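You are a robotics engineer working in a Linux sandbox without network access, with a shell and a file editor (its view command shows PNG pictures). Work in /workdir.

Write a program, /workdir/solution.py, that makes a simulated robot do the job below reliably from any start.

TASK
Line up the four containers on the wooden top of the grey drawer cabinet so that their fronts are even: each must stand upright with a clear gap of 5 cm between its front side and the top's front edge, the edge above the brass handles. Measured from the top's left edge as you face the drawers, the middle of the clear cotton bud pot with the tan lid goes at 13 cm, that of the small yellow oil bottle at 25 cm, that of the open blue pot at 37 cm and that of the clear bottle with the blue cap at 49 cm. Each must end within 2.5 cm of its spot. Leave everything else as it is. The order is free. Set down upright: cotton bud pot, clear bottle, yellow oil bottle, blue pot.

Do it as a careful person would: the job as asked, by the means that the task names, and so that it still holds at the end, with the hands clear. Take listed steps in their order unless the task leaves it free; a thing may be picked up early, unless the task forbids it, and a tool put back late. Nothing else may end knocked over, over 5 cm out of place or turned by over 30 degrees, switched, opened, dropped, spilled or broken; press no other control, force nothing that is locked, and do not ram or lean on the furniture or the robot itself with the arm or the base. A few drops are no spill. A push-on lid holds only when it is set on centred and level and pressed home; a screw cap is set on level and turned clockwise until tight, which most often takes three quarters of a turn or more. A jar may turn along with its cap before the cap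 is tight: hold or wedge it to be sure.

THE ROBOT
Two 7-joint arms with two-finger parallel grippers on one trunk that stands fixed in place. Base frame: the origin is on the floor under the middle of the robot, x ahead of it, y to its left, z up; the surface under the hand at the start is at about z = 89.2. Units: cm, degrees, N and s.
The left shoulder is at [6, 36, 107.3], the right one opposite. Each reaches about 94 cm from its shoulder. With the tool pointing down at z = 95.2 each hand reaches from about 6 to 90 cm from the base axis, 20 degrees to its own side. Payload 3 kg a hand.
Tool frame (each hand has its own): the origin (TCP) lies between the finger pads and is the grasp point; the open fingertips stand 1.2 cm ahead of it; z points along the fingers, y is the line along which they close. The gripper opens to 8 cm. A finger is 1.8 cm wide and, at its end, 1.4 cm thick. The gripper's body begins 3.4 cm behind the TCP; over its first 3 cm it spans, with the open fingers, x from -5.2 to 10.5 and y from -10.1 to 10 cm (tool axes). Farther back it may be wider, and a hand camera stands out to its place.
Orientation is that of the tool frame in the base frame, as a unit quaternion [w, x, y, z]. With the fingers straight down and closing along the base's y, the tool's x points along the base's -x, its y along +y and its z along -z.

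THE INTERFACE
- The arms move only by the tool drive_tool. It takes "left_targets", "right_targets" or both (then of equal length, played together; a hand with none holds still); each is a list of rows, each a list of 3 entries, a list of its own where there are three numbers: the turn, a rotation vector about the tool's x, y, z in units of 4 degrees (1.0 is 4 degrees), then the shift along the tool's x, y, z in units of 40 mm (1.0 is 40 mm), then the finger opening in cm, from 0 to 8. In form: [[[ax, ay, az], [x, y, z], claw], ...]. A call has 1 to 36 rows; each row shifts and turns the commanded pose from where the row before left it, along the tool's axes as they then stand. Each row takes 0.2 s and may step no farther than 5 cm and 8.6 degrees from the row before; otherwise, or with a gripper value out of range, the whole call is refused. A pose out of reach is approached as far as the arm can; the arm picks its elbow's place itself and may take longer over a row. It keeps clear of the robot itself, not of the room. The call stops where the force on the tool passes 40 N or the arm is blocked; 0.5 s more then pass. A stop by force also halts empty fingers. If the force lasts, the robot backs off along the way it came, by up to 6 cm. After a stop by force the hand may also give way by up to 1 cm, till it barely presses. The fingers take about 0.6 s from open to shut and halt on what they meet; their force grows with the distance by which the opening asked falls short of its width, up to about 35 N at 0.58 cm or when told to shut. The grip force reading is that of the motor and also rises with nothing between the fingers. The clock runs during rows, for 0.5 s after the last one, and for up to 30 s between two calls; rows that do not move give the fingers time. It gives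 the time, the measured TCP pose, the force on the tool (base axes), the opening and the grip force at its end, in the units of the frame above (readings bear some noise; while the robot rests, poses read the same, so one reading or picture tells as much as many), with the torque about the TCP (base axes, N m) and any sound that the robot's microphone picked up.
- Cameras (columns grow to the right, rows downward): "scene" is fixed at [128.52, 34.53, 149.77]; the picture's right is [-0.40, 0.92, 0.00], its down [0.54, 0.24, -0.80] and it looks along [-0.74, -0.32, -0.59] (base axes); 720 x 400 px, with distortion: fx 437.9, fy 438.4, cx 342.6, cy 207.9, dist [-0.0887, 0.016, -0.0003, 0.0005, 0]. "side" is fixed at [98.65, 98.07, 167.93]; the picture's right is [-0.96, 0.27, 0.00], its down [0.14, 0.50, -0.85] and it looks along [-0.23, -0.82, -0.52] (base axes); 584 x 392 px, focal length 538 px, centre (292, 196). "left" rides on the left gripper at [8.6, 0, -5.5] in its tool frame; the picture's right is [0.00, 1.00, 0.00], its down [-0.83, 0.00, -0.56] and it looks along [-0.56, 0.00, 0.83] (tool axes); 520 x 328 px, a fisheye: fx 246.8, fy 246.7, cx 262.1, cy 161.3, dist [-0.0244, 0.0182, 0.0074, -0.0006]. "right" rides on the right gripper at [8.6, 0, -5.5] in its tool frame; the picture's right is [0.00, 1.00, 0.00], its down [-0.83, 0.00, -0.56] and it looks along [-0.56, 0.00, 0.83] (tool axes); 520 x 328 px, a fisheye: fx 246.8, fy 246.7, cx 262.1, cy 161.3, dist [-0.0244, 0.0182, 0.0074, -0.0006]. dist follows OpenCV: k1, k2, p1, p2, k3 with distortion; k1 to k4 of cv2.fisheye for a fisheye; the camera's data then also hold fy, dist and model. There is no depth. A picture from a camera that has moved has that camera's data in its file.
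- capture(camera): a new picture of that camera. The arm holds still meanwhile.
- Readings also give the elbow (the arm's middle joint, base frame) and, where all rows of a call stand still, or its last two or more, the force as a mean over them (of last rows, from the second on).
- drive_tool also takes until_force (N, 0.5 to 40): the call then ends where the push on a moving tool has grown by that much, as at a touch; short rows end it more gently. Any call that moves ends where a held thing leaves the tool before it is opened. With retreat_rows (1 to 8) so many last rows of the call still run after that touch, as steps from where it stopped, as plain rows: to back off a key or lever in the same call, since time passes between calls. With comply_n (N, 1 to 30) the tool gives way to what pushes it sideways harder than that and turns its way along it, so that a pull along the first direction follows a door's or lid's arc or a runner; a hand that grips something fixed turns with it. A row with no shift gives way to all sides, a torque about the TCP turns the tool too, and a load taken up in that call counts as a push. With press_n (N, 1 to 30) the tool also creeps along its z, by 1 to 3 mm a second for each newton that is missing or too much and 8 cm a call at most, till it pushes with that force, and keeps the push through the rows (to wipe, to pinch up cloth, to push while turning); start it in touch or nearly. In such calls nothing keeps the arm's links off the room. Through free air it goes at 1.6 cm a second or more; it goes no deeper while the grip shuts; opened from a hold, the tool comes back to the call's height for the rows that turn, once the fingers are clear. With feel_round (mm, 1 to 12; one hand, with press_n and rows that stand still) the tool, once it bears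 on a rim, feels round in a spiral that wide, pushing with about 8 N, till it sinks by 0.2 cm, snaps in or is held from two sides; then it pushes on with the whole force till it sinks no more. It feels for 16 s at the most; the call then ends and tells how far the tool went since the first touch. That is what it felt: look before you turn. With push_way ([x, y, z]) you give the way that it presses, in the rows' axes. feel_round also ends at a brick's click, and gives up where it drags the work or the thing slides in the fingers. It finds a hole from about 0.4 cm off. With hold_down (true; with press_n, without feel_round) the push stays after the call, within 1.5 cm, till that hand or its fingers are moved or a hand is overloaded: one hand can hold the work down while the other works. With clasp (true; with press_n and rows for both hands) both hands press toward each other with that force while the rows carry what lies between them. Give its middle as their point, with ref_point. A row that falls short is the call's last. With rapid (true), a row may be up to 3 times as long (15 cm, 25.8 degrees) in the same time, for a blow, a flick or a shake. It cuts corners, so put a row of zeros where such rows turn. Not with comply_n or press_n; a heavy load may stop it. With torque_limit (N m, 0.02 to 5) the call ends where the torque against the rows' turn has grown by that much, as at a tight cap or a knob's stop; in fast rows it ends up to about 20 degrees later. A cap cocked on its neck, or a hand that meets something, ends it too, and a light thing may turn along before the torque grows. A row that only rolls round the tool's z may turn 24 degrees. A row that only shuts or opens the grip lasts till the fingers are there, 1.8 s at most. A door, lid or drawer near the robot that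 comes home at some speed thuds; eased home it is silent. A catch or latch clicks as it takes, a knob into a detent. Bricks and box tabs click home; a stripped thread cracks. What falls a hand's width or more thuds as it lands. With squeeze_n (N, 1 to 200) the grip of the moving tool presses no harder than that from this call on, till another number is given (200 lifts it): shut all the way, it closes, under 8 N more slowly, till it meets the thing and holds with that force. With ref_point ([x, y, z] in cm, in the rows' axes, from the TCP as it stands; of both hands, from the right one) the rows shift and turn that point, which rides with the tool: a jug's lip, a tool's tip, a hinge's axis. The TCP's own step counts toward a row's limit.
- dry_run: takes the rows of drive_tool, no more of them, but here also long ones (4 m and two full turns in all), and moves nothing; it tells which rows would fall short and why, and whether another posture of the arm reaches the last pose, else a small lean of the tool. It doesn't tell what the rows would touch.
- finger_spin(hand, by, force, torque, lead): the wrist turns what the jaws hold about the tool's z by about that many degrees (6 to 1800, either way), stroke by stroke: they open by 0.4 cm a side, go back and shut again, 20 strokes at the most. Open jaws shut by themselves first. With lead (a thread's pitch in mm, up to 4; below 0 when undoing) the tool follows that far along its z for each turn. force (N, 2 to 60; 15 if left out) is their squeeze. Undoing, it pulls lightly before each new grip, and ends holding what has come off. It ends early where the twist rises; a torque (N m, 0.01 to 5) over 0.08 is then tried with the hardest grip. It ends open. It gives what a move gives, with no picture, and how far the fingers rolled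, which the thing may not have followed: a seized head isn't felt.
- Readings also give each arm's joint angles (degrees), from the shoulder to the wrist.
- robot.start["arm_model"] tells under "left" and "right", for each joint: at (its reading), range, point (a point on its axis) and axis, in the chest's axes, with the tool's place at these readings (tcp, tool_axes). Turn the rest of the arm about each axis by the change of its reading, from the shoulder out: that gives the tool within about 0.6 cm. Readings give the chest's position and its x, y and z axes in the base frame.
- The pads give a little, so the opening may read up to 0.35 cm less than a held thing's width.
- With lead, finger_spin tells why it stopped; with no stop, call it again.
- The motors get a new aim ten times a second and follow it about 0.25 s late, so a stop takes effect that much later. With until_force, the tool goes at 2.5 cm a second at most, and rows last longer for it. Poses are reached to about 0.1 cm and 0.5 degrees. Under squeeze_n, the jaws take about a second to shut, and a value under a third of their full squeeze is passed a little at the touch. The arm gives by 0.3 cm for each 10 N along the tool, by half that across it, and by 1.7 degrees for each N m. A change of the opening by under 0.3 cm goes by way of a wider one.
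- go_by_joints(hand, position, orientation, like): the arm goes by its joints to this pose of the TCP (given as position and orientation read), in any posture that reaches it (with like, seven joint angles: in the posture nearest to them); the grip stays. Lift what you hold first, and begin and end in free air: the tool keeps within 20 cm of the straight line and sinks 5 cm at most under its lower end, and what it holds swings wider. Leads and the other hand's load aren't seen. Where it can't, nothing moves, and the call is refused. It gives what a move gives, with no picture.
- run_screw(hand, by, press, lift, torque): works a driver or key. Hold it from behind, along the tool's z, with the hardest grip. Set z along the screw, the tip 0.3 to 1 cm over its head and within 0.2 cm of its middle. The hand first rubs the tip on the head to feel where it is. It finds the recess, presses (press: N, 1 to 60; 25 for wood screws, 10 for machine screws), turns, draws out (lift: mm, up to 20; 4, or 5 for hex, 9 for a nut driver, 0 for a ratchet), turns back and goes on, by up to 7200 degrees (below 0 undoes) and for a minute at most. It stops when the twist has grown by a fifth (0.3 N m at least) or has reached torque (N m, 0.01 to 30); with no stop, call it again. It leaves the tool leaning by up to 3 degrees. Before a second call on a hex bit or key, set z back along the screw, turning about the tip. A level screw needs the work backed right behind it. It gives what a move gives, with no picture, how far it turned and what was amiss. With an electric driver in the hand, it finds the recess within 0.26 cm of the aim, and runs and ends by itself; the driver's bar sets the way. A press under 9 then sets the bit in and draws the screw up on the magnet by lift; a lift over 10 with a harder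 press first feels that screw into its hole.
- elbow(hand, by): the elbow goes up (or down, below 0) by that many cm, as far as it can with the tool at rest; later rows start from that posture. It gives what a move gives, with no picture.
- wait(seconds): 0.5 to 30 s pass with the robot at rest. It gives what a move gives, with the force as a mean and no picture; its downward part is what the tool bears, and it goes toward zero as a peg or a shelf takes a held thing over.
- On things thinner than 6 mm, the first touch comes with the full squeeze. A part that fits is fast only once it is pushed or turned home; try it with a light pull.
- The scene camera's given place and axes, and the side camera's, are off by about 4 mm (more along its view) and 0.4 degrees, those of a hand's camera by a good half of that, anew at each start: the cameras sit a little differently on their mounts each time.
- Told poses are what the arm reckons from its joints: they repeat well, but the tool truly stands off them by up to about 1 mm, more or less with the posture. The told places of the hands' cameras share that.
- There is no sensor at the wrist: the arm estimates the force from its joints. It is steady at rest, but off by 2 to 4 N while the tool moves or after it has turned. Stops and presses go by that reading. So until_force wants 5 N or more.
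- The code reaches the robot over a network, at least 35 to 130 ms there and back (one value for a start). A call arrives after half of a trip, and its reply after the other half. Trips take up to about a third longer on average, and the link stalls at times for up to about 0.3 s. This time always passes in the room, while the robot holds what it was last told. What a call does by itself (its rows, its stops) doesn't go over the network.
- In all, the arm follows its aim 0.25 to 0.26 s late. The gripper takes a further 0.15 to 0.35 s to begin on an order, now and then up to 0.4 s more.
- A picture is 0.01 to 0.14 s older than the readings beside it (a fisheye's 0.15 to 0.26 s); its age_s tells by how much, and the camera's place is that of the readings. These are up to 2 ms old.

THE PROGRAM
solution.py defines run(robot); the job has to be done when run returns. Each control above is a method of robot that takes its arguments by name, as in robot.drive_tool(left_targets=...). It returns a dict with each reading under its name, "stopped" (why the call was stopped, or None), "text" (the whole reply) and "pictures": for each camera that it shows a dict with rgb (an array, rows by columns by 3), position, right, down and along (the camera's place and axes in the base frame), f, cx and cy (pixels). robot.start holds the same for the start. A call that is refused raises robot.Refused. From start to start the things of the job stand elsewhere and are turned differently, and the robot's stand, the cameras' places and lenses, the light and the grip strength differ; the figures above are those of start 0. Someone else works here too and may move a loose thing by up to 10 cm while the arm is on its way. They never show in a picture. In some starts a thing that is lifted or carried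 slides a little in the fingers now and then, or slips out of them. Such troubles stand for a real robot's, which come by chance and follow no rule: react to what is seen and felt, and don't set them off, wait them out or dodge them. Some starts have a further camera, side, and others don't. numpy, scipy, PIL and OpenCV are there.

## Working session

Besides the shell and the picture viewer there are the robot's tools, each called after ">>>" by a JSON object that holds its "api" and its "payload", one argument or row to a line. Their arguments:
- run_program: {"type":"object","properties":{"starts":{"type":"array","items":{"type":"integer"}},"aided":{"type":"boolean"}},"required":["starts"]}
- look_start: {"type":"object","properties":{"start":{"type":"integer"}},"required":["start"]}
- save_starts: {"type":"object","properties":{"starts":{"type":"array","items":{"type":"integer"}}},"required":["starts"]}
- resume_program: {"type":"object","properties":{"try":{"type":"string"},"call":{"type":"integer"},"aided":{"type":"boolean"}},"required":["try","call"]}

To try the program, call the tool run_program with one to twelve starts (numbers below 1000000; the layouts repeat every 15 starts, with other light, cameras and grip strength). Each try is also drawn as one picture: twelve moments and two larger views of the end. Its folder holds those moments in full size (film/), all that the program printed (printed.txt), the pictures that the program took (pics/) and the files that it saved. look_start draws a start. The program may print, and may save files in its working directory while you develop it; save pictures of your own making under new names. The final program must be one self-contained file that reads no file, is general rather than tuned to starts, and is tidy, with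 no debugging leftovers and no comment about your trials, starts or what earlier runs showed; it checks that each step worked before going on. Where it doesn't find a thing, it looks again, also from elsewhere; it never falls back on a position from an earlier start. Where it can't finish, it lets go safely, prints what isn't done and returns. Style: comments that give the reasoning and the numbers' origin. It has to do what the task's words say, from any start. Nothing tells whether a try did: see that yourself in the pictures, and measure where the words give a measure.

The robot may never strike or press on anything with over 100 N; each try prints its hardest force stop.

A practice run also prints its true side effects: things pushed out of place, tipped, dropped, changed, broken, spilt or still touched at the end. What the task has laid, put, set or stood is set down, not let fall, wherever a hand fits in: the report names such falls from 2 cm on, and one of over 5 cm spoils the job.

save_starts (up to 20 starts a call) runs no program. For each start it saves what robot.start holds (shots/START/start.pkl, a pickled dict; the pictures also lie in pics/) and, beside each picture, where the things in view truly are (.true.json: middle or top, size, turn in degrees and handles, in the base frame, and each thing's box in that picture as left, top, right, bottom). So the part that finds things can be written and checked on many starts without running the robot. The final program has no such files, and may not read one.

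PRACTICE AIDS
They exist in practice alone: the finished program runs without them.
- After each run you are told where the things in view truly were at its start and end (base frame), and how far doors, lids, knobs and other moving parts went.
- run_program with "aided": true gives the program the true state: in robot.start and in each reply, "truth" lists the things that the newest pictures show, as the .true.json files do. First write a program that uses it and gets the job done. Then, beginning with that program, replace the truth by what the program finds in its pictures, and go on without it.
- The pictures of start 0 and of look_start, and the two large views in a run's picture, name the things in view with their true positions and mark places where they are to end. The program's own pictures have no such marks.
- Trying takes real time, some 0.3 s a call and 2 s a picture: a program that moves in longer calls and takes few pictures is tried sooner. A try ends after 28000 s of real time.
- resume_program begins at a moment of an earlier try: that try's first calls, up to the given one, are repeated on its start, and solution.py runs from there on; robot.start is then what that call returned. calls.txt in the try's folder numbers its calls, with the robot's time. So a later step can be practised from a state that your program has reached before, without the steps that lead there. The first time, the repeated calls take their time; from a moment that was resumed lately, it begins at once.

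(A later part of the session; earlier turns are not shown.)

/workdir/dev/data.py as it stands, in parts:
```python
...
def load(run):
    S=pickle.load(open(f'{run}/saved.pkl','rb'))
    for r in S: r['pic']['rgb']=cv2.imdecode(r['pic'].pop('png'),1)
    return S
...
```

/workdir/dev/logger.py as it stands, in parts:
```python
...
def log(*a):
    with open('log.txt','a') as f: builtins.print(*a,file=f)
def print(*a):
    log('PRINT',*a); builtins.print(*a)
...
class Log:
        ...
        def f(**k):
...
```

>>> {"api": "run_program", "payload": {
  "starts": [0,1,2,7],
  "aided": true
}}

```text
start 0: the program ran to its end; ended at 187 s after 131 calls; force stops 0; side effects: none; picture: runs/007_start0/film.png
truly, at the start (base frame, cm): cotton bud pot middle [93.8, 15.2, 93.9], turned 41.0 degrees; spares cabinet top middle [85.4, -7.6, 88.1], turned -45.0 degrees; cleaning alcohol bottle middle [67.4, -2.0, 96.0], turned 176.0 degrees; yellow oil bottle middle [77.4, 2.7, 92.2], turned 101.0 degrees; blue tool pot middle [80.0, -5.3, 93.5], turned -157.0 degrees; cap middle [67.4, -2.0, 102.1], turned 176.0 degrees; top right parts cabinet drawer middle [90.8, -31.2, 112.5], slid to 0.0 (shut 0.0, open 12.5); middle right parts cabinet drawer middle [90.8, -31.2, 102.7], slid to 0.0 (shut 0.0, open 12.5); top middle parts cabinet drawer middle [99.9, -22.1, 112.5], slid to 0.0 (shut 0.0, open 12.5); bottom right parts cabinet drawer middle [90.8, -31.2, 93.0], slid to 0.0 (shut 0.0, open 12.5)
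truly, at the end (base frame, cm): cotton bud pot middle [84.0, 19.2, 93.9], turned 49.0 degrees; spares cabinet top middle [85.4, -7.6, 88.1], turned -45.0 degrees; cleaning alcohol bottle middle [58.4, -5.9, 96.0], turned 175.0 degrees; yellow oil bottle middle [73.7, 12.5, 92.2], turned 131.0 degrees; blue tool pot middle [66.9, 2.4, 93.5], turned 148.0 degrees; cap middle [58.4, -5.9, 102.1], turned 175.0 degrees
truly, parts that move: top right parts cabinet drawer slides from 0 (shut) to 125 (open) mm: 0 at the start, 0 to 0 on the way, 0 at the end; middle right parts cabinet drawer slides from 0 (shut) to 125 (open) mm: 0 at the start, 0 to 0 on the way, 0 at the end; top middle parts cabinet drawer slides from 0 (shut) to 125 (open) mm: 0 at the start, 0 to 0 on the way, 0 at the end; bottom right parts cabinet drawer slides from 0 (shut) to 125 (open) mm: 0 at the start, 0 to 0 on the way, 0 at the end; top spares cabinet drawer slides from 0 (shut) to 475 (open) mm: 0 at the start, 0 to 0 on the way, 0 at the end; middle middle parts cabinet drawer slides from 0 (shut) to 125 (open) mm: 0 at the start, 0 to 0 on the way, 0 at the end; bottom middle parts cabinet drawer slides from 0 (shut) to 125 (open) mm: 0 at the start, 0 to 0 on the way, 0 at the end; middle left parts cabinet drawer slides from 0 (shut) to 125 (open) mm: 0 at the start, 0 to 0 on the way, 0 at the end
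cotton bud pot: it slid in the fingers; looking again.
cotton bud pot: it slid in the fingers; looking again.
All four containers stand on their spots.

start 1: the program ran to its end; ended at 145 s after 106 calls; force stops 0; side effects: none; picture: runs/007_start1/film.png
truly, at the start (base frame, cm): cotton bud pot middle [89.7, 10.7, 93.9], turned -136.0 degrees; spares cabinet top middle [78.3, -7.6, 88.1], turned -45.0 degrees; cleaning alcohol bottle middle [57.8, -16.5, 96.0], turned 5.0 degrees; yellow oil bottle middle [80.0, 5.7, 92.2], turned -160.0 degrees; blue tool pot middle [72.7, -13.6, 93.5], turned 18.0 degrees; cap middle [57.8, -16.5, 102.1], turned 5.0 degrees; top right parts cabinet drawer middle [83.7, -31.3, 112.5], slid to 0.0 (shut 0.0, open 12.5); middle right parts cabinet drawer middle [83.7, -31.3, 102.7], slid to 0.0 (shut 0.0, open 12.5); top middle parts cabinet drawer middle [92.8, -22.1, 112.5], slid to 0.0 (shut 0.0, open 12.5); bottom right parts cabinet drawer middle [83.7, -31.3, 93.0], slid to 0.0 (shut 0.0, open 12.5); middle middle parts cabinet drawer middle [92.8, -22.1, 102.7], slid to 0.0 (shut 0.0, open 12.5)
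truly, at the end (base frame, cm): cotton bud pot middle [76.5, 18.9, 93.9], turned -136.0 degrees; spares cabinet top middle [78.3, -7.6, 88.1], turned -45.0 degrees; cleaning alcohol bottle middle [50.8, -5.9, 96.0], turned 10.0 degrees; yellow oil bottle middle [66.4, 12.2, 92.2], turned -166.0 degrees; blue tool pot middle [59.5, 2.1, 93.5], turned 68.0 degrees; cap middle [50.8, -5.9, 102.1], turned 10.0 degrees; top right parts cabinet drawer middle [83.7, -31.3, 112.5], slid to 0.0 (shut 0.0, open 12.5)
truly, parts that move: top right parts cabinet drawer slides from 0 (shut) to 125 (open) mm: 0 at the start, 0 to 0 on the way, 0 at the end; middle right parts cabinet drawer slides from 0 (shut) to 125 (open) mm: 0 at the start, 0 to 0 on the way, 0 at the end; top middle parts cabinet drawer slides from 0 (shut) to 125 (open) mm: 0 at the start, 0 to 0 on the way, 0 at the end; bottom right parts cabinet drawer slides from 0 (shut) to 125 (open) mm: 0 at the start, 0 to 0 on the way, 0 at the end; middle middle parts cabinet drawer slides from 0 (shut) to 125 (open) mm: 0 at the start, 0 to 0 on the way, 0 at the end; top spares cabinet drawer slides from 0 (shut) to 475 (open) mm: 0 at the start, 0 to 0 on the way, 0 at the end; top left parts cabinet drawer slides from 0 (shut) to 125 (open) mm: 0 at the start, 0 to 0 on the way, 0 at the end; middle left parts cabinet drawer slides from 0 (shut) to 125 (open) mm: 0 at the start, 0 to 0 on the way, 0 at the end
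blue pot: it is not where it stood; looking again.
All four containers stand on their spots.

start 2: the program ran to its end; ended at 136 s after 97 calls; force stops 0; side effects: none; picture: runs/007_start2/film.png
truly, at the start (base frame, cm): cotton bud pot middle [85.7, -3.5, 93.9], turned -50.0 degrees; spares cabinet top middle [81.9, -11.1, 88.1], turned -45.0 degrees; cleaning alcohol bottle middle [58.6, -19.2, 96.0], turned 51.0 degrees; yellow oil bottle middle [74.0, 2.3, 92.2], turned -118.0 degrees; blue tool pot middle [76.1, -20.1, 93.5], turned 8.0 degrees; cap middle [58.6, -19.2, 102.1], turned 51.0 degrees; top right parts cabinet drawer middle [87.3, -34.8, 112.5], slid to 0.0 (shut 0.0, open 12.5); middle right parts cabinet drawer middle [87.3, -34.8, 102.7], slid to 0.0 (shut 0.0, open 12.5); top middle parts cabinet drawer middle [96.4, -25.6, 112.5], slid to 0.0 (shut 0.0, open 12.5); bottom right parts cabinet drawer middle [87.3, -34.8, 93.0], slid to 0.0 (shut 0.0, open 12.5)
truly, at the end (base frame, cm): cotton bud pot middle [80.2, 15.5, 93.9], turned -46.0 degrees; spares cabinet top middle [81.9, -11.1, 88.1], turned -45.0 degrees; cleaning alcohol bottle middle [54.5, -9.5, 96.0], turned 51.0 degrees; yellow oil bottle middle [69.8, 8.9, 92.2], turned -118.0 degrees; blue tool pot middle [63.0, -1.0, 93.5], turned 29.0 degrees; cap middle [54.5, -9.5, 102.1], turned 51.0 degrees
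truly, parts that move: top right parts cabinet drawer slides from 0 (shut) to 125 (open) mm: 0 at the start, 0 to 0 on the way, 0 at the end; middle right parts cabinet drawer slides from 0 (shut) to 125 (open) mm: 0 at the start, 0 to 0 on the way, 0 at the end; top middle parts cabinet drawer slides from 0 (shut) to 125 (open) mm: 0 at the start, 0 to 0 on the way, 0 at the end; bottom right parts cabinet drawer slides from 0 (shut) to 125 (open) mm: 0 at the start, 0 to 0 on the way, 0 at the end; top spares cabinet drawer slides from 0 (shut) to 475 (open) mm: 0 at the start, 0 to 0 on the way, 0 at the end; middle middle parts cabinet drawer slides from 0 (shut) to 125 (open) mm: 0 at the start, 0 to 0 on the way, 0 at the end; top left parts cabinet drawer slides from 0 (shut) to 125 (open) mm: 0 at the start, 0 to 0 on the way, 0 at the end; middle left parts cabinet drawer slides from 0 (shut) to 125 (open) mm: 0 at the start, 0 to 0 on the way, 0 at the end
All four containers stand on their spots.

start 7: the program ran to its end; ended at 140 s after 106 calls; force stops 0; side effects: none; picture: runs/007_start7/film.png
truly, at the start (base frame, cm): cotton bud pot middle [72.1, 7.8, 93.9], turned -67.0 degrees; spares cabinet top middle [81.9, -11.1, 88.1], turned -45.0 degrees; cleaning alcohol bottle middle [56.4, -21.5, 96.0], turned -178.0 degrees; yellow oil bottle middle [78.7, -4.0, 92.2], turned -28.0 degrees; blue tool pot middle [74.5, -10.9, 93.5], turned 154.0 degrees; cap middle [56.4, -21.5, 102.1], turned -178.0 degrees; top right parts cabinet drawer middle [87.3, -34.8, 112.5], slid to 0.0 (shut 0.0, open 12.5); middle right parts cabinet drawer middle [87.3, -34.8, 102.7], slid to 0.0 (shut 0.0, open 12.5); top middle parts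 cabinet drawer middle [96.4, -25.6, 112.5], slid to 0.0 (shut 0.0, open 12.5)
truly, at the end (base frame, cm): cotton bud pot middle [80.4, 15.4, 93.9], turned -66.0 degrees; spares cabinet top middle [81.9, -11.1, 88.1], turned -45.0 degrees; cleaning alcohol bottle middle [54.7, -9.8, 96.0], turned -177.0 degrees; yellow oil bottle middle [70.2, 8.8, 92.2], turned 48.0 degrees; blue tool pot middle [63.5, -1.3, 93.5], turned 154.0 degrees; cap middle [54.7, -9.8, 102.1], turned -177.0 degrees
truly, parts that move: top right parts cabinet drawer slides from 0 (shut) to 125 (open) mm: 0 at the start, 0 to 0 on the way, 0 at the end; middle right parts cabinet drawer slides from 0 (shut) to 125 (open) mm: 0 at the start, 0 to 0 on the way, 0 at the end; top middle parts cabinet drawer slides from 0 (shut) to 125 (open) mm: 0 at the start, 0 to 0 on the way, 0 at the end; middle middle parts cabinet drawer slides from 0 (shut) to 125 (open) mm: 0 at the start, 0 to 0 on the way, 0 at the end; bottom right parts cabinet drawer slides from 0 (shut) to 125 (open) mm: 0 at the start, 0 to 0 on the way, 0 at the end; top spares cabinet drawer slides from 0 (shut) to 475 (open) mm: 0 at the start, 0 to 0 on the way, 0 at the end; top left parts cabinet drawer slides from 0 (shut) to 125 (open) mm: 0 at the start, 0 to 0 on the way, 0 at the end; middle left parts cabinet drawer slides from 0 (shut) to 125 (open) mm: 0 at the start, 0 to 0 on the way, 0 at the end
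All four containers stand on their spots.
```

```bash
cd /workdir/runs; awk '/MOVE cotton/{f=1} f' 007_start0/log.txt | grep -v "pic \|locate" | head -64 | cut -c1-175; grep -h "TOP" 007*/log.txt | sed 's/np.float64//g;s/array//g' | cut -c1-220; cd ../dev; cat p0.txt p1.txt | tr -d '\0' | grep -a "FAIL\|total" | cut -c1-130
```

```text
MOVE cotton bud pot left t42 y-15>-15 c3.4 [93.62 15.59]>[84.06 19.34]
  t72.2 left 10  [81.52, 18.93, 109.13] w 8.0 0.0 F [1.3, 0.9, 0.2] q [38, 27, -27, 97, 34, 19, -26]  
    fit cotton bud pot [93.62 15.59  0.  ] -> [94.23 15.24  0.  ] f0.64 p1.00
    dry every row is in reach
  t81.1 left 12 {'until_force': 10.0} [93.82, 15.38, 101.28] w 8.0 0.1 F [-1.7, -0.3, -0.4] q [25, 60, -22, 52, 32, 29, -16]  
    fit cotton bud pot [94.23 15.24  0.  ] -> [9.395e+01 1.529e+01 1.000e-02] f0.61 p0.84
  t83.7 left 9 {'until_force': 7.0} [93.5, 15.41, 97.52] w 8.0 0.0 F [0.9, 0.1, -0.1] q [25, 62, -20, 55, 32, 25, -18]  
  t85.3 left 3 {'squeeze_n': 30.0} [93.49, 15.42, 97.51] w 7.31 26.4 F [1.2, -0.5, 0.3] q [25, 62, -20, 55, 32, 25, -18]  
        truth cotton bud pot [93.8, 15.2, 93.9] -> [93.8, 15.3, 94.2] tilt 0 yaw 41.0
  t86.8 left 5  [93.54, 15.44, 98.97] w 7.31 27.2 F [1.2, 0.3, -1.9] q [25, 60, -21, 55, 32, 26, -18]  
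    fit cotton bud pot [93.99 15.32  0.65] -> [93.96 15.28  0.29] f0.62 p0.49
PRINT cotton bud pot: it slid in the fingers; looking again.
        truth cotton bud pot [93.8, 15.3, 94.2] -> [93.8, 15.2, 94.0] tilt 0 yaw 41.0
  t88.5 left 6 {'until_force': 7.0} [93.55, 15.41, 98.7] w 7.31 26.7 F [0.9, -1.6, -0.3] q [25, 61, -20, 55, 32, 26, -18] stopped in row 5 (left hand): the force on the tool c
        truth cotton bud pot [93.8, 15.2, 94.0] -> [93.8, 15.2, 93.9] tilt 0 yaw 41.0
  t90.1 left 3  [93.55, 15.41, 98.7] w 8.0 0.2 F [1.1, -1.5, -0.5] q [25, 61, -20, 55, 32, 26, -18]  
  t91.5 left 4  [93.55, 15.43, 101.21] w 8.0 0.1 F [-1.1, 0.8, 0.2] q [25, 59, -21, 55, 31, 28, -17]  
  t93.1 left 5  [93.53, 15.41, 109.1] w 8.0 0.1 F [-0.5, -1.5, -0.6] q [25, 55, -23, 49, 28, 37, -13]  
  t96.3 left 13  [53.89, 33.01, 125.9] w 8.0 0.1 F [-0.4, 0.0, 1.2] q [31, -26, -26, 119, 3, 70, -46]  
MOVE cotton bud pot left t48 y-15>-15 c3.9 [93.95 15.29]>[84.06 19.34]
  t99.8 left 10  [80.59, 18.99, 110.1] w 8.0 0.1 F [-0.2, -0.1, 1.0] q [35, 24, -21, 102, 37, 9, -30]  
    fit cotton bud pot [93.95 15.29  0.  ] -> [94.07 15.24  0.  ] f0.66 p1.00
    dry every row is in reach
  t109.4 left 13 {'until_force': 10.0} [93.54, 15.39, 101.22] w 8.0 0.1 F [-0.7, -1.1, 0.0] q [26, 58, -20, 59, 35, 19, -21]  
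    fit cotton bud pot [94.07 15.24  0.  ] -> [9.381e+01 1.529e+01 2.000e-02] f0.71 p0.76
  t112.0 left 9 {'until_force': 7.0} [93.32, 15.49, 97.71] w 8.0 0.1 F [0.0, -0.3, -1.2] q [25, 60, -17, 60, 36, 16, -23]  
        truth cotton bud pot [93.8, 15.2, 93.9] -> [93.8, 15.2, 94.0] tilt 1 yaw 41.0
  t113.6 left 3 {'squeeze_n': 30.0} [93.31, 15.48, 97.71] w 7.31 27.4 F [-1.4, 1.7, -0.5] q [24, 59, -16, 60, 36, 15, -24]  
        truth cotton bud pot [93.8, 15.2, 94.0] -> [93.8, 15.2, 95.6] tilt 0 yaw 41.0
  t115.2 left 5  [93.32, 15.47, 99.28] w 7.31 26.9 F [0.2, 0.8, -1.2] q [26, 59, -20, 60, 39, 17, -25]  
        truth cotton bud pot [93.8, 15.2, 95.6] -> [93.9, 15.2, 95.6] tilt 0 yaw 41.0
    fit cotton bud pot [93.82 15.33  0.78] -> [94.02 15.24  1.6 ] f0.57 p0.01
        truth cotton bud pot [93.9, 15.2, 95.6] -> [93.9, 15.3, 95.6] tilt 0 yaw 41.0
        truth cotton bud pot [93.9, 15.3, 95.6] -> [88.7, 17.3, 94.0] tilt 0 yaw 49.0
  t117.0 left 5  [88.49, 17.42, 99.39] w 7.28 25.7 F [0.1, 0.2, 0.1] q [26, 46, -14, 80, 42, 8, -34]  
        truth cotton bud pot [88.7, 17.3, 94.0] -> [88.7, 17.2, 94.0] tilt 0 yaw 49.0
    fit cotton bud pot [88.99 17.29  0.89] -> [88.83 17.34  0.09] f0.61 p0.60
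PRINT cotton bud pot: it slid in the fingers; looking again.
        truth cotton bud pot [88.7, 17.2, 94.0] -> [88.7, 17.3, 94.0] tilt 0 yaw 49.0
  t118.5 left 7 {'until_force': 7.0} [88.46, 17.42, 99.4] w 7.25 27.9 F [-0.2, -0.3, 1.4] q [26, 46, -14, 80, 42, 8, -34] stopped in row 4 (left hand): the force on the tool c
        truth cotton bud pot [88.7, 17.3, 94.0] -> [88.7, 17.3, 93.9] tilt 0 yaw 49.0
  t119.8 left 3  [88.46, 17.42, 99.4] w 8.0 0.0 F [0.3, -0.1, 0.9] q [26, 46, -14, 80, 42, 8, -34]  
  t121.0 left 3  [88.48, 17.46, 101.17] w 8.0 0.0 F [-1.4, 0.9, 0.5] q [27, 45, -15, 81, 41, 10, -32]  
  t122.8 left 6  [88.43, 17.48, 110.24] w 8.0 0.1 F [-0.6, 0.6, 0.9] q [30, 39, -22, 79, 36, 18, -25]  
  t125.8 left 12  [54.07, 32.93, 125.95] w 8.0 0.1 F [-0.8, -0.2, 0.9] q [32, -25, -27, 119, 3, 70, -45]  
MOVE cotton bud pot left t28 y-10>-10 c1.0 [88.32 17.44]>[84.06 19.34]
  t129.0 left 10  [79.58, 18.96, 107.9] w 8.0 0.1 F [0.9, 1.7, 0.1] q [35, 26, -25, 94, 15, 36, -6]  
    fit cotton bud pot [88.32 17.44  0.  ] -> [89.03 17.35  0.  ] f0.63 p1.00
    dry every row is in reach
  t136.0 left 9 {'until_force': 10.0} [88.76, 17.46, 101.16] w 8.0 0.1 F [-2.2, -1.1, 1.5] q [26, 49, -20, 66, 18, 40, -5]  
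    fit cotton bud pot [89.03 17.35  0.  ] -> [8.88e+01 1.73e+01 3.00e-02] f0.61 p1.00
  t138.8 left 10 {'until_force': 7.0} [88.46, 17.38, 97.08] w 8.0 0.1 F [1.1, 0.7, -0.9] q [25, 51, -18, 68, 20, 36, -6]  
  t140.4 left 3 {'squeeze_n': 30.0} [88.47, 17.39, 97.09] w 7.31 27.9 F [1.5, 0.2, -0.9] q [25, 51, -18, 68, 20, 36, -6]  
        truth cotton bud pot [88.7, 17.3, 93.9] -> [88.7, 17.3, 95.5] tilt 0 yaw 49.0
  t142.0 left 5  [88.47, 17.43, 98.65] w 7.31 27.6 F [0.5, 0.5, 0.8] q [25, 50, -19, 68, 19, 37, -6]  
    fit cotton bud pot [88.79 17.37  0.81] -> [88.68 17.34  1.5 ] f0.69 p0.00
        truth cotton bud pot [88.7, 17.3, 95.5] -> [84.0, 19.2, 95.5] tilt 1 yaw 49.0
  t143.8 left 5  [83.75, 19.27, 98.68] w 7.31 27.3 F [2.1, -1.0, -1.2] q [30, 39, -22, 86, 21, 29, -10]  
        truth cotton bud pot [84.0, 19.2, 95.5] -> [84.0, 19.2, 94.0] tilt 0 yaw 49.0
  t145.8 left 7 {'until_force': 7.0} [83.77, 19.36, 97.12] w 7.31 28.0 F [0.1, 1.9, 3.5] q [29, 40, -20, 87, 22, 28, -11]  
        truth cotton bud pot [84.0, 19.2, 94.0] -> [84.0, 19.2, 93.9] tilt 0 yaw 49.0
  t147.2 left 3  [83.77, 19.38, 96.9] w 8.0 0.1 F [-0.5, 1.6, -0.3] q [29, 40, -20, 87, 22, 28, -11]  
  t149.0 left 6  [83.79, 19.31, 101.24] w 8.0 0.0 F [-0.7, 0.8, -0.8] q [30, 38, -22, 85, 20, 32, -9]  
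  t150.6 left 5  [83.77, 19.34, 107.93] w 8.0 0.0 F [-0.6, 1.9, -0.7] q [30, 34, -23, 82, 17, 39, -7]  
TOP Top(corner=([87.14100469, 34.67784122]), yaw=(-45.147369155473214), width=(61.57484675856871), free_depth=(40.79375000000002)) shifts [([-0.27,  0.07,  0.16]), ([ 0.16,  0.35, -0.14])]
TOP Top(corner=([79.33009123, 34.36107855]), yaw=(-44.65872734436254), width=(61.29946020822598), free_depth=(40.757128906249996)) shifts [([-0.06, -0.05,  0.28]), ([-0.01,  0.02,  0.32])]
TOP Top(corner=([83.03735535, 30.99014691]), yaw=(-44.9092955192287), width=(61.425687475546596), free_depth=(41.1892578125)) shifts [([0.31, 0.22, 0.14]), ([0.  , 0.14, 0.12])]
TOP Top(corner=([83.6695005 , 30.72011724]), yaw=(-45.425799662589576), width=(61.50966308610105), free_depth=(40.73076171875)) shifts [([0.09, 0.01, 0.32]), ([ 0.02,  0.22, -0.29])]
```

View /workdir/runs/007_start0/film.png

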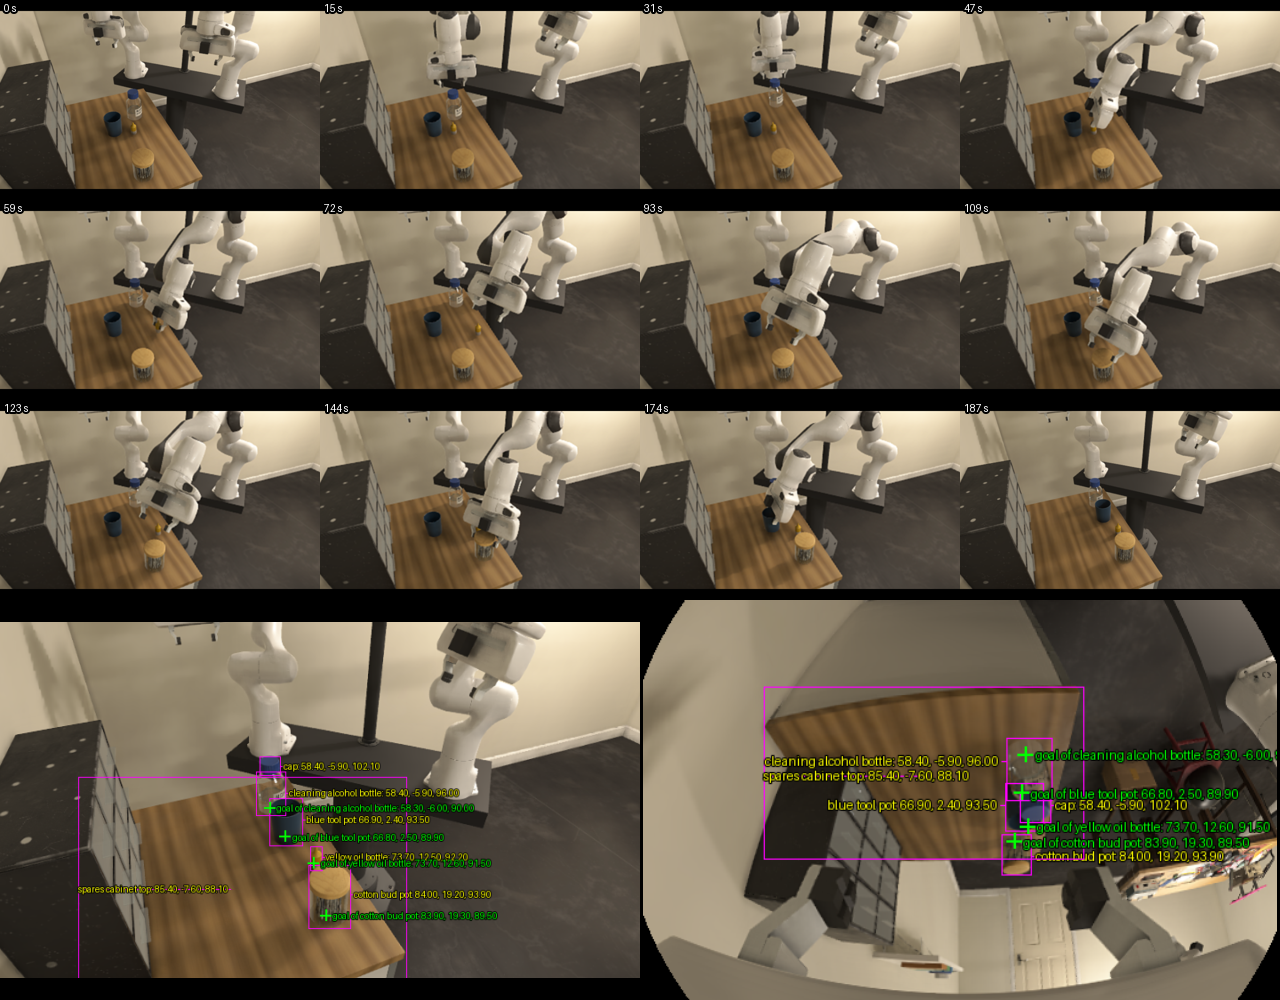

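```bash
cd /workdir/dev; ls ../runs/007_start0; cat p0.txt p1.txt | tr -d '\0' | cut -c1-250 | grep -av "^[0-9]* True" | head -30; cat p0.txt p1.txt | tr -d '\0' | grep -ac "^[0-9]* True"
cat > ev.py <<'EOF'
import sys,re,glob,pickle,numpy as np
G={'cotton bud pot':(-1.5,26.9),'yellow oil bottle':(-11.7,20.2),'blue tool pot':(-18.6,10.1),'cleaning alcohol bottle':(-27.1,1.6)}
for d in sorted(glob.glob(f'/workdir/runs/{sys.argv[1]}_*')):
    T=pickle.load(open(d+'/saved.pkl','rb'))[-1]['truth']; L=open(d+'/log.txt').read()
    err=[round(float(np.linalg.norm(np.subtract(T[n]['centre'][:2],T['spares cabinet top']['centre'][:2])-g)),1) for n,g in G.items()] if T else ''
    print(d.split('_')[-1],err,'maxtilt',max([0]+[int(x) for x in re.findall(r'tilt (\d+)',L)]),'minq',min(re.findall(r'n[2-9] q([\d.]+)',L)),'minfit',min(re.findall(r'\] f([\d.]+)',L)),'n3',len(re.findall(r' n3 q',L)),' '.join('%s%s%s'%(a[:3],h[0].upper(),t) for a,h,t in re.findall(r'MOVE (.*) (left|right) t(\d+)',L)))
EOF
python3 ev.py 007
```

```text
calls.txt
film
film.png
log.txt
pics
printed.txt
saved.pkl
solution.py
    ok   blu uv 28.6 31.8 L94.0 R87.7 {'cot': [13, 9], 'yel': [25, 6], 'cle': [49, 8]} blu r t28 y0>25 c12 | blu r t0 y-30>0 c5 0s
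    ok   blu uv 27.9 32.0 L94.3 R88.4 {'cot': [13, 9], 'yel': [25, 6], 'cle': [49, 8]} blu r t28 y0>25 c14 | blu r t0 y-30>0 c5 0s
    ok   yel uv 20.6 29.9 L93.1 R89.6 {'cot': [13, 9], 'blu': [35, 29], 'cle': [49, 8]} blu r t0 y-15>-15 c1 | yel r t35 y35>0 c29 | blu r t0 y0>0 c4 2s
    ok   yel uv 20.6 31.0 L94.2 R90.1 {'cot': [13, 9], 'blu': [35, 29], 'cle': [49, 8]} blu r t0 y-15>-15 c1 | yel r t35 y25>0 c35 | blu r t0 y0>0 c4 3s
    ok   blu uv 27.8 35.2 L96.1 R85.6 {'cot': [13, 9], 'yel': [25, 6], 'cle': [49, 8]} blu r t28 y-30>25 c15 | blu r t0 y0>0 c4 0s
11
start0 [0.1, 0.1, 0.1, 0.1] maxtilt 1 minq 0.00 minfit 0.49 n3 0 cleR0 yelL28 cotL42 cotL48 cotL28 bluL28
start1 [0.5, 0.4, 0.4, 0.4] maxtilt 3 minq 0.00 minfit 0.09 n3 0 yelL20 cotL35 bluR0 bluR20 cleR0
start2 [0.4, 0.4, 0.3, 0.3] maxtilt 1 minq 0.60 minfit 0.38 n3 0 yelL10 cotL35 bluR0 cleR0
start7 [0.4, 0.3, 0.4, 0.3] maxtilt 1 minq 0.00 minfit 0.42 n3 1 cotL10 yelL20 bluR0 cleR0
```

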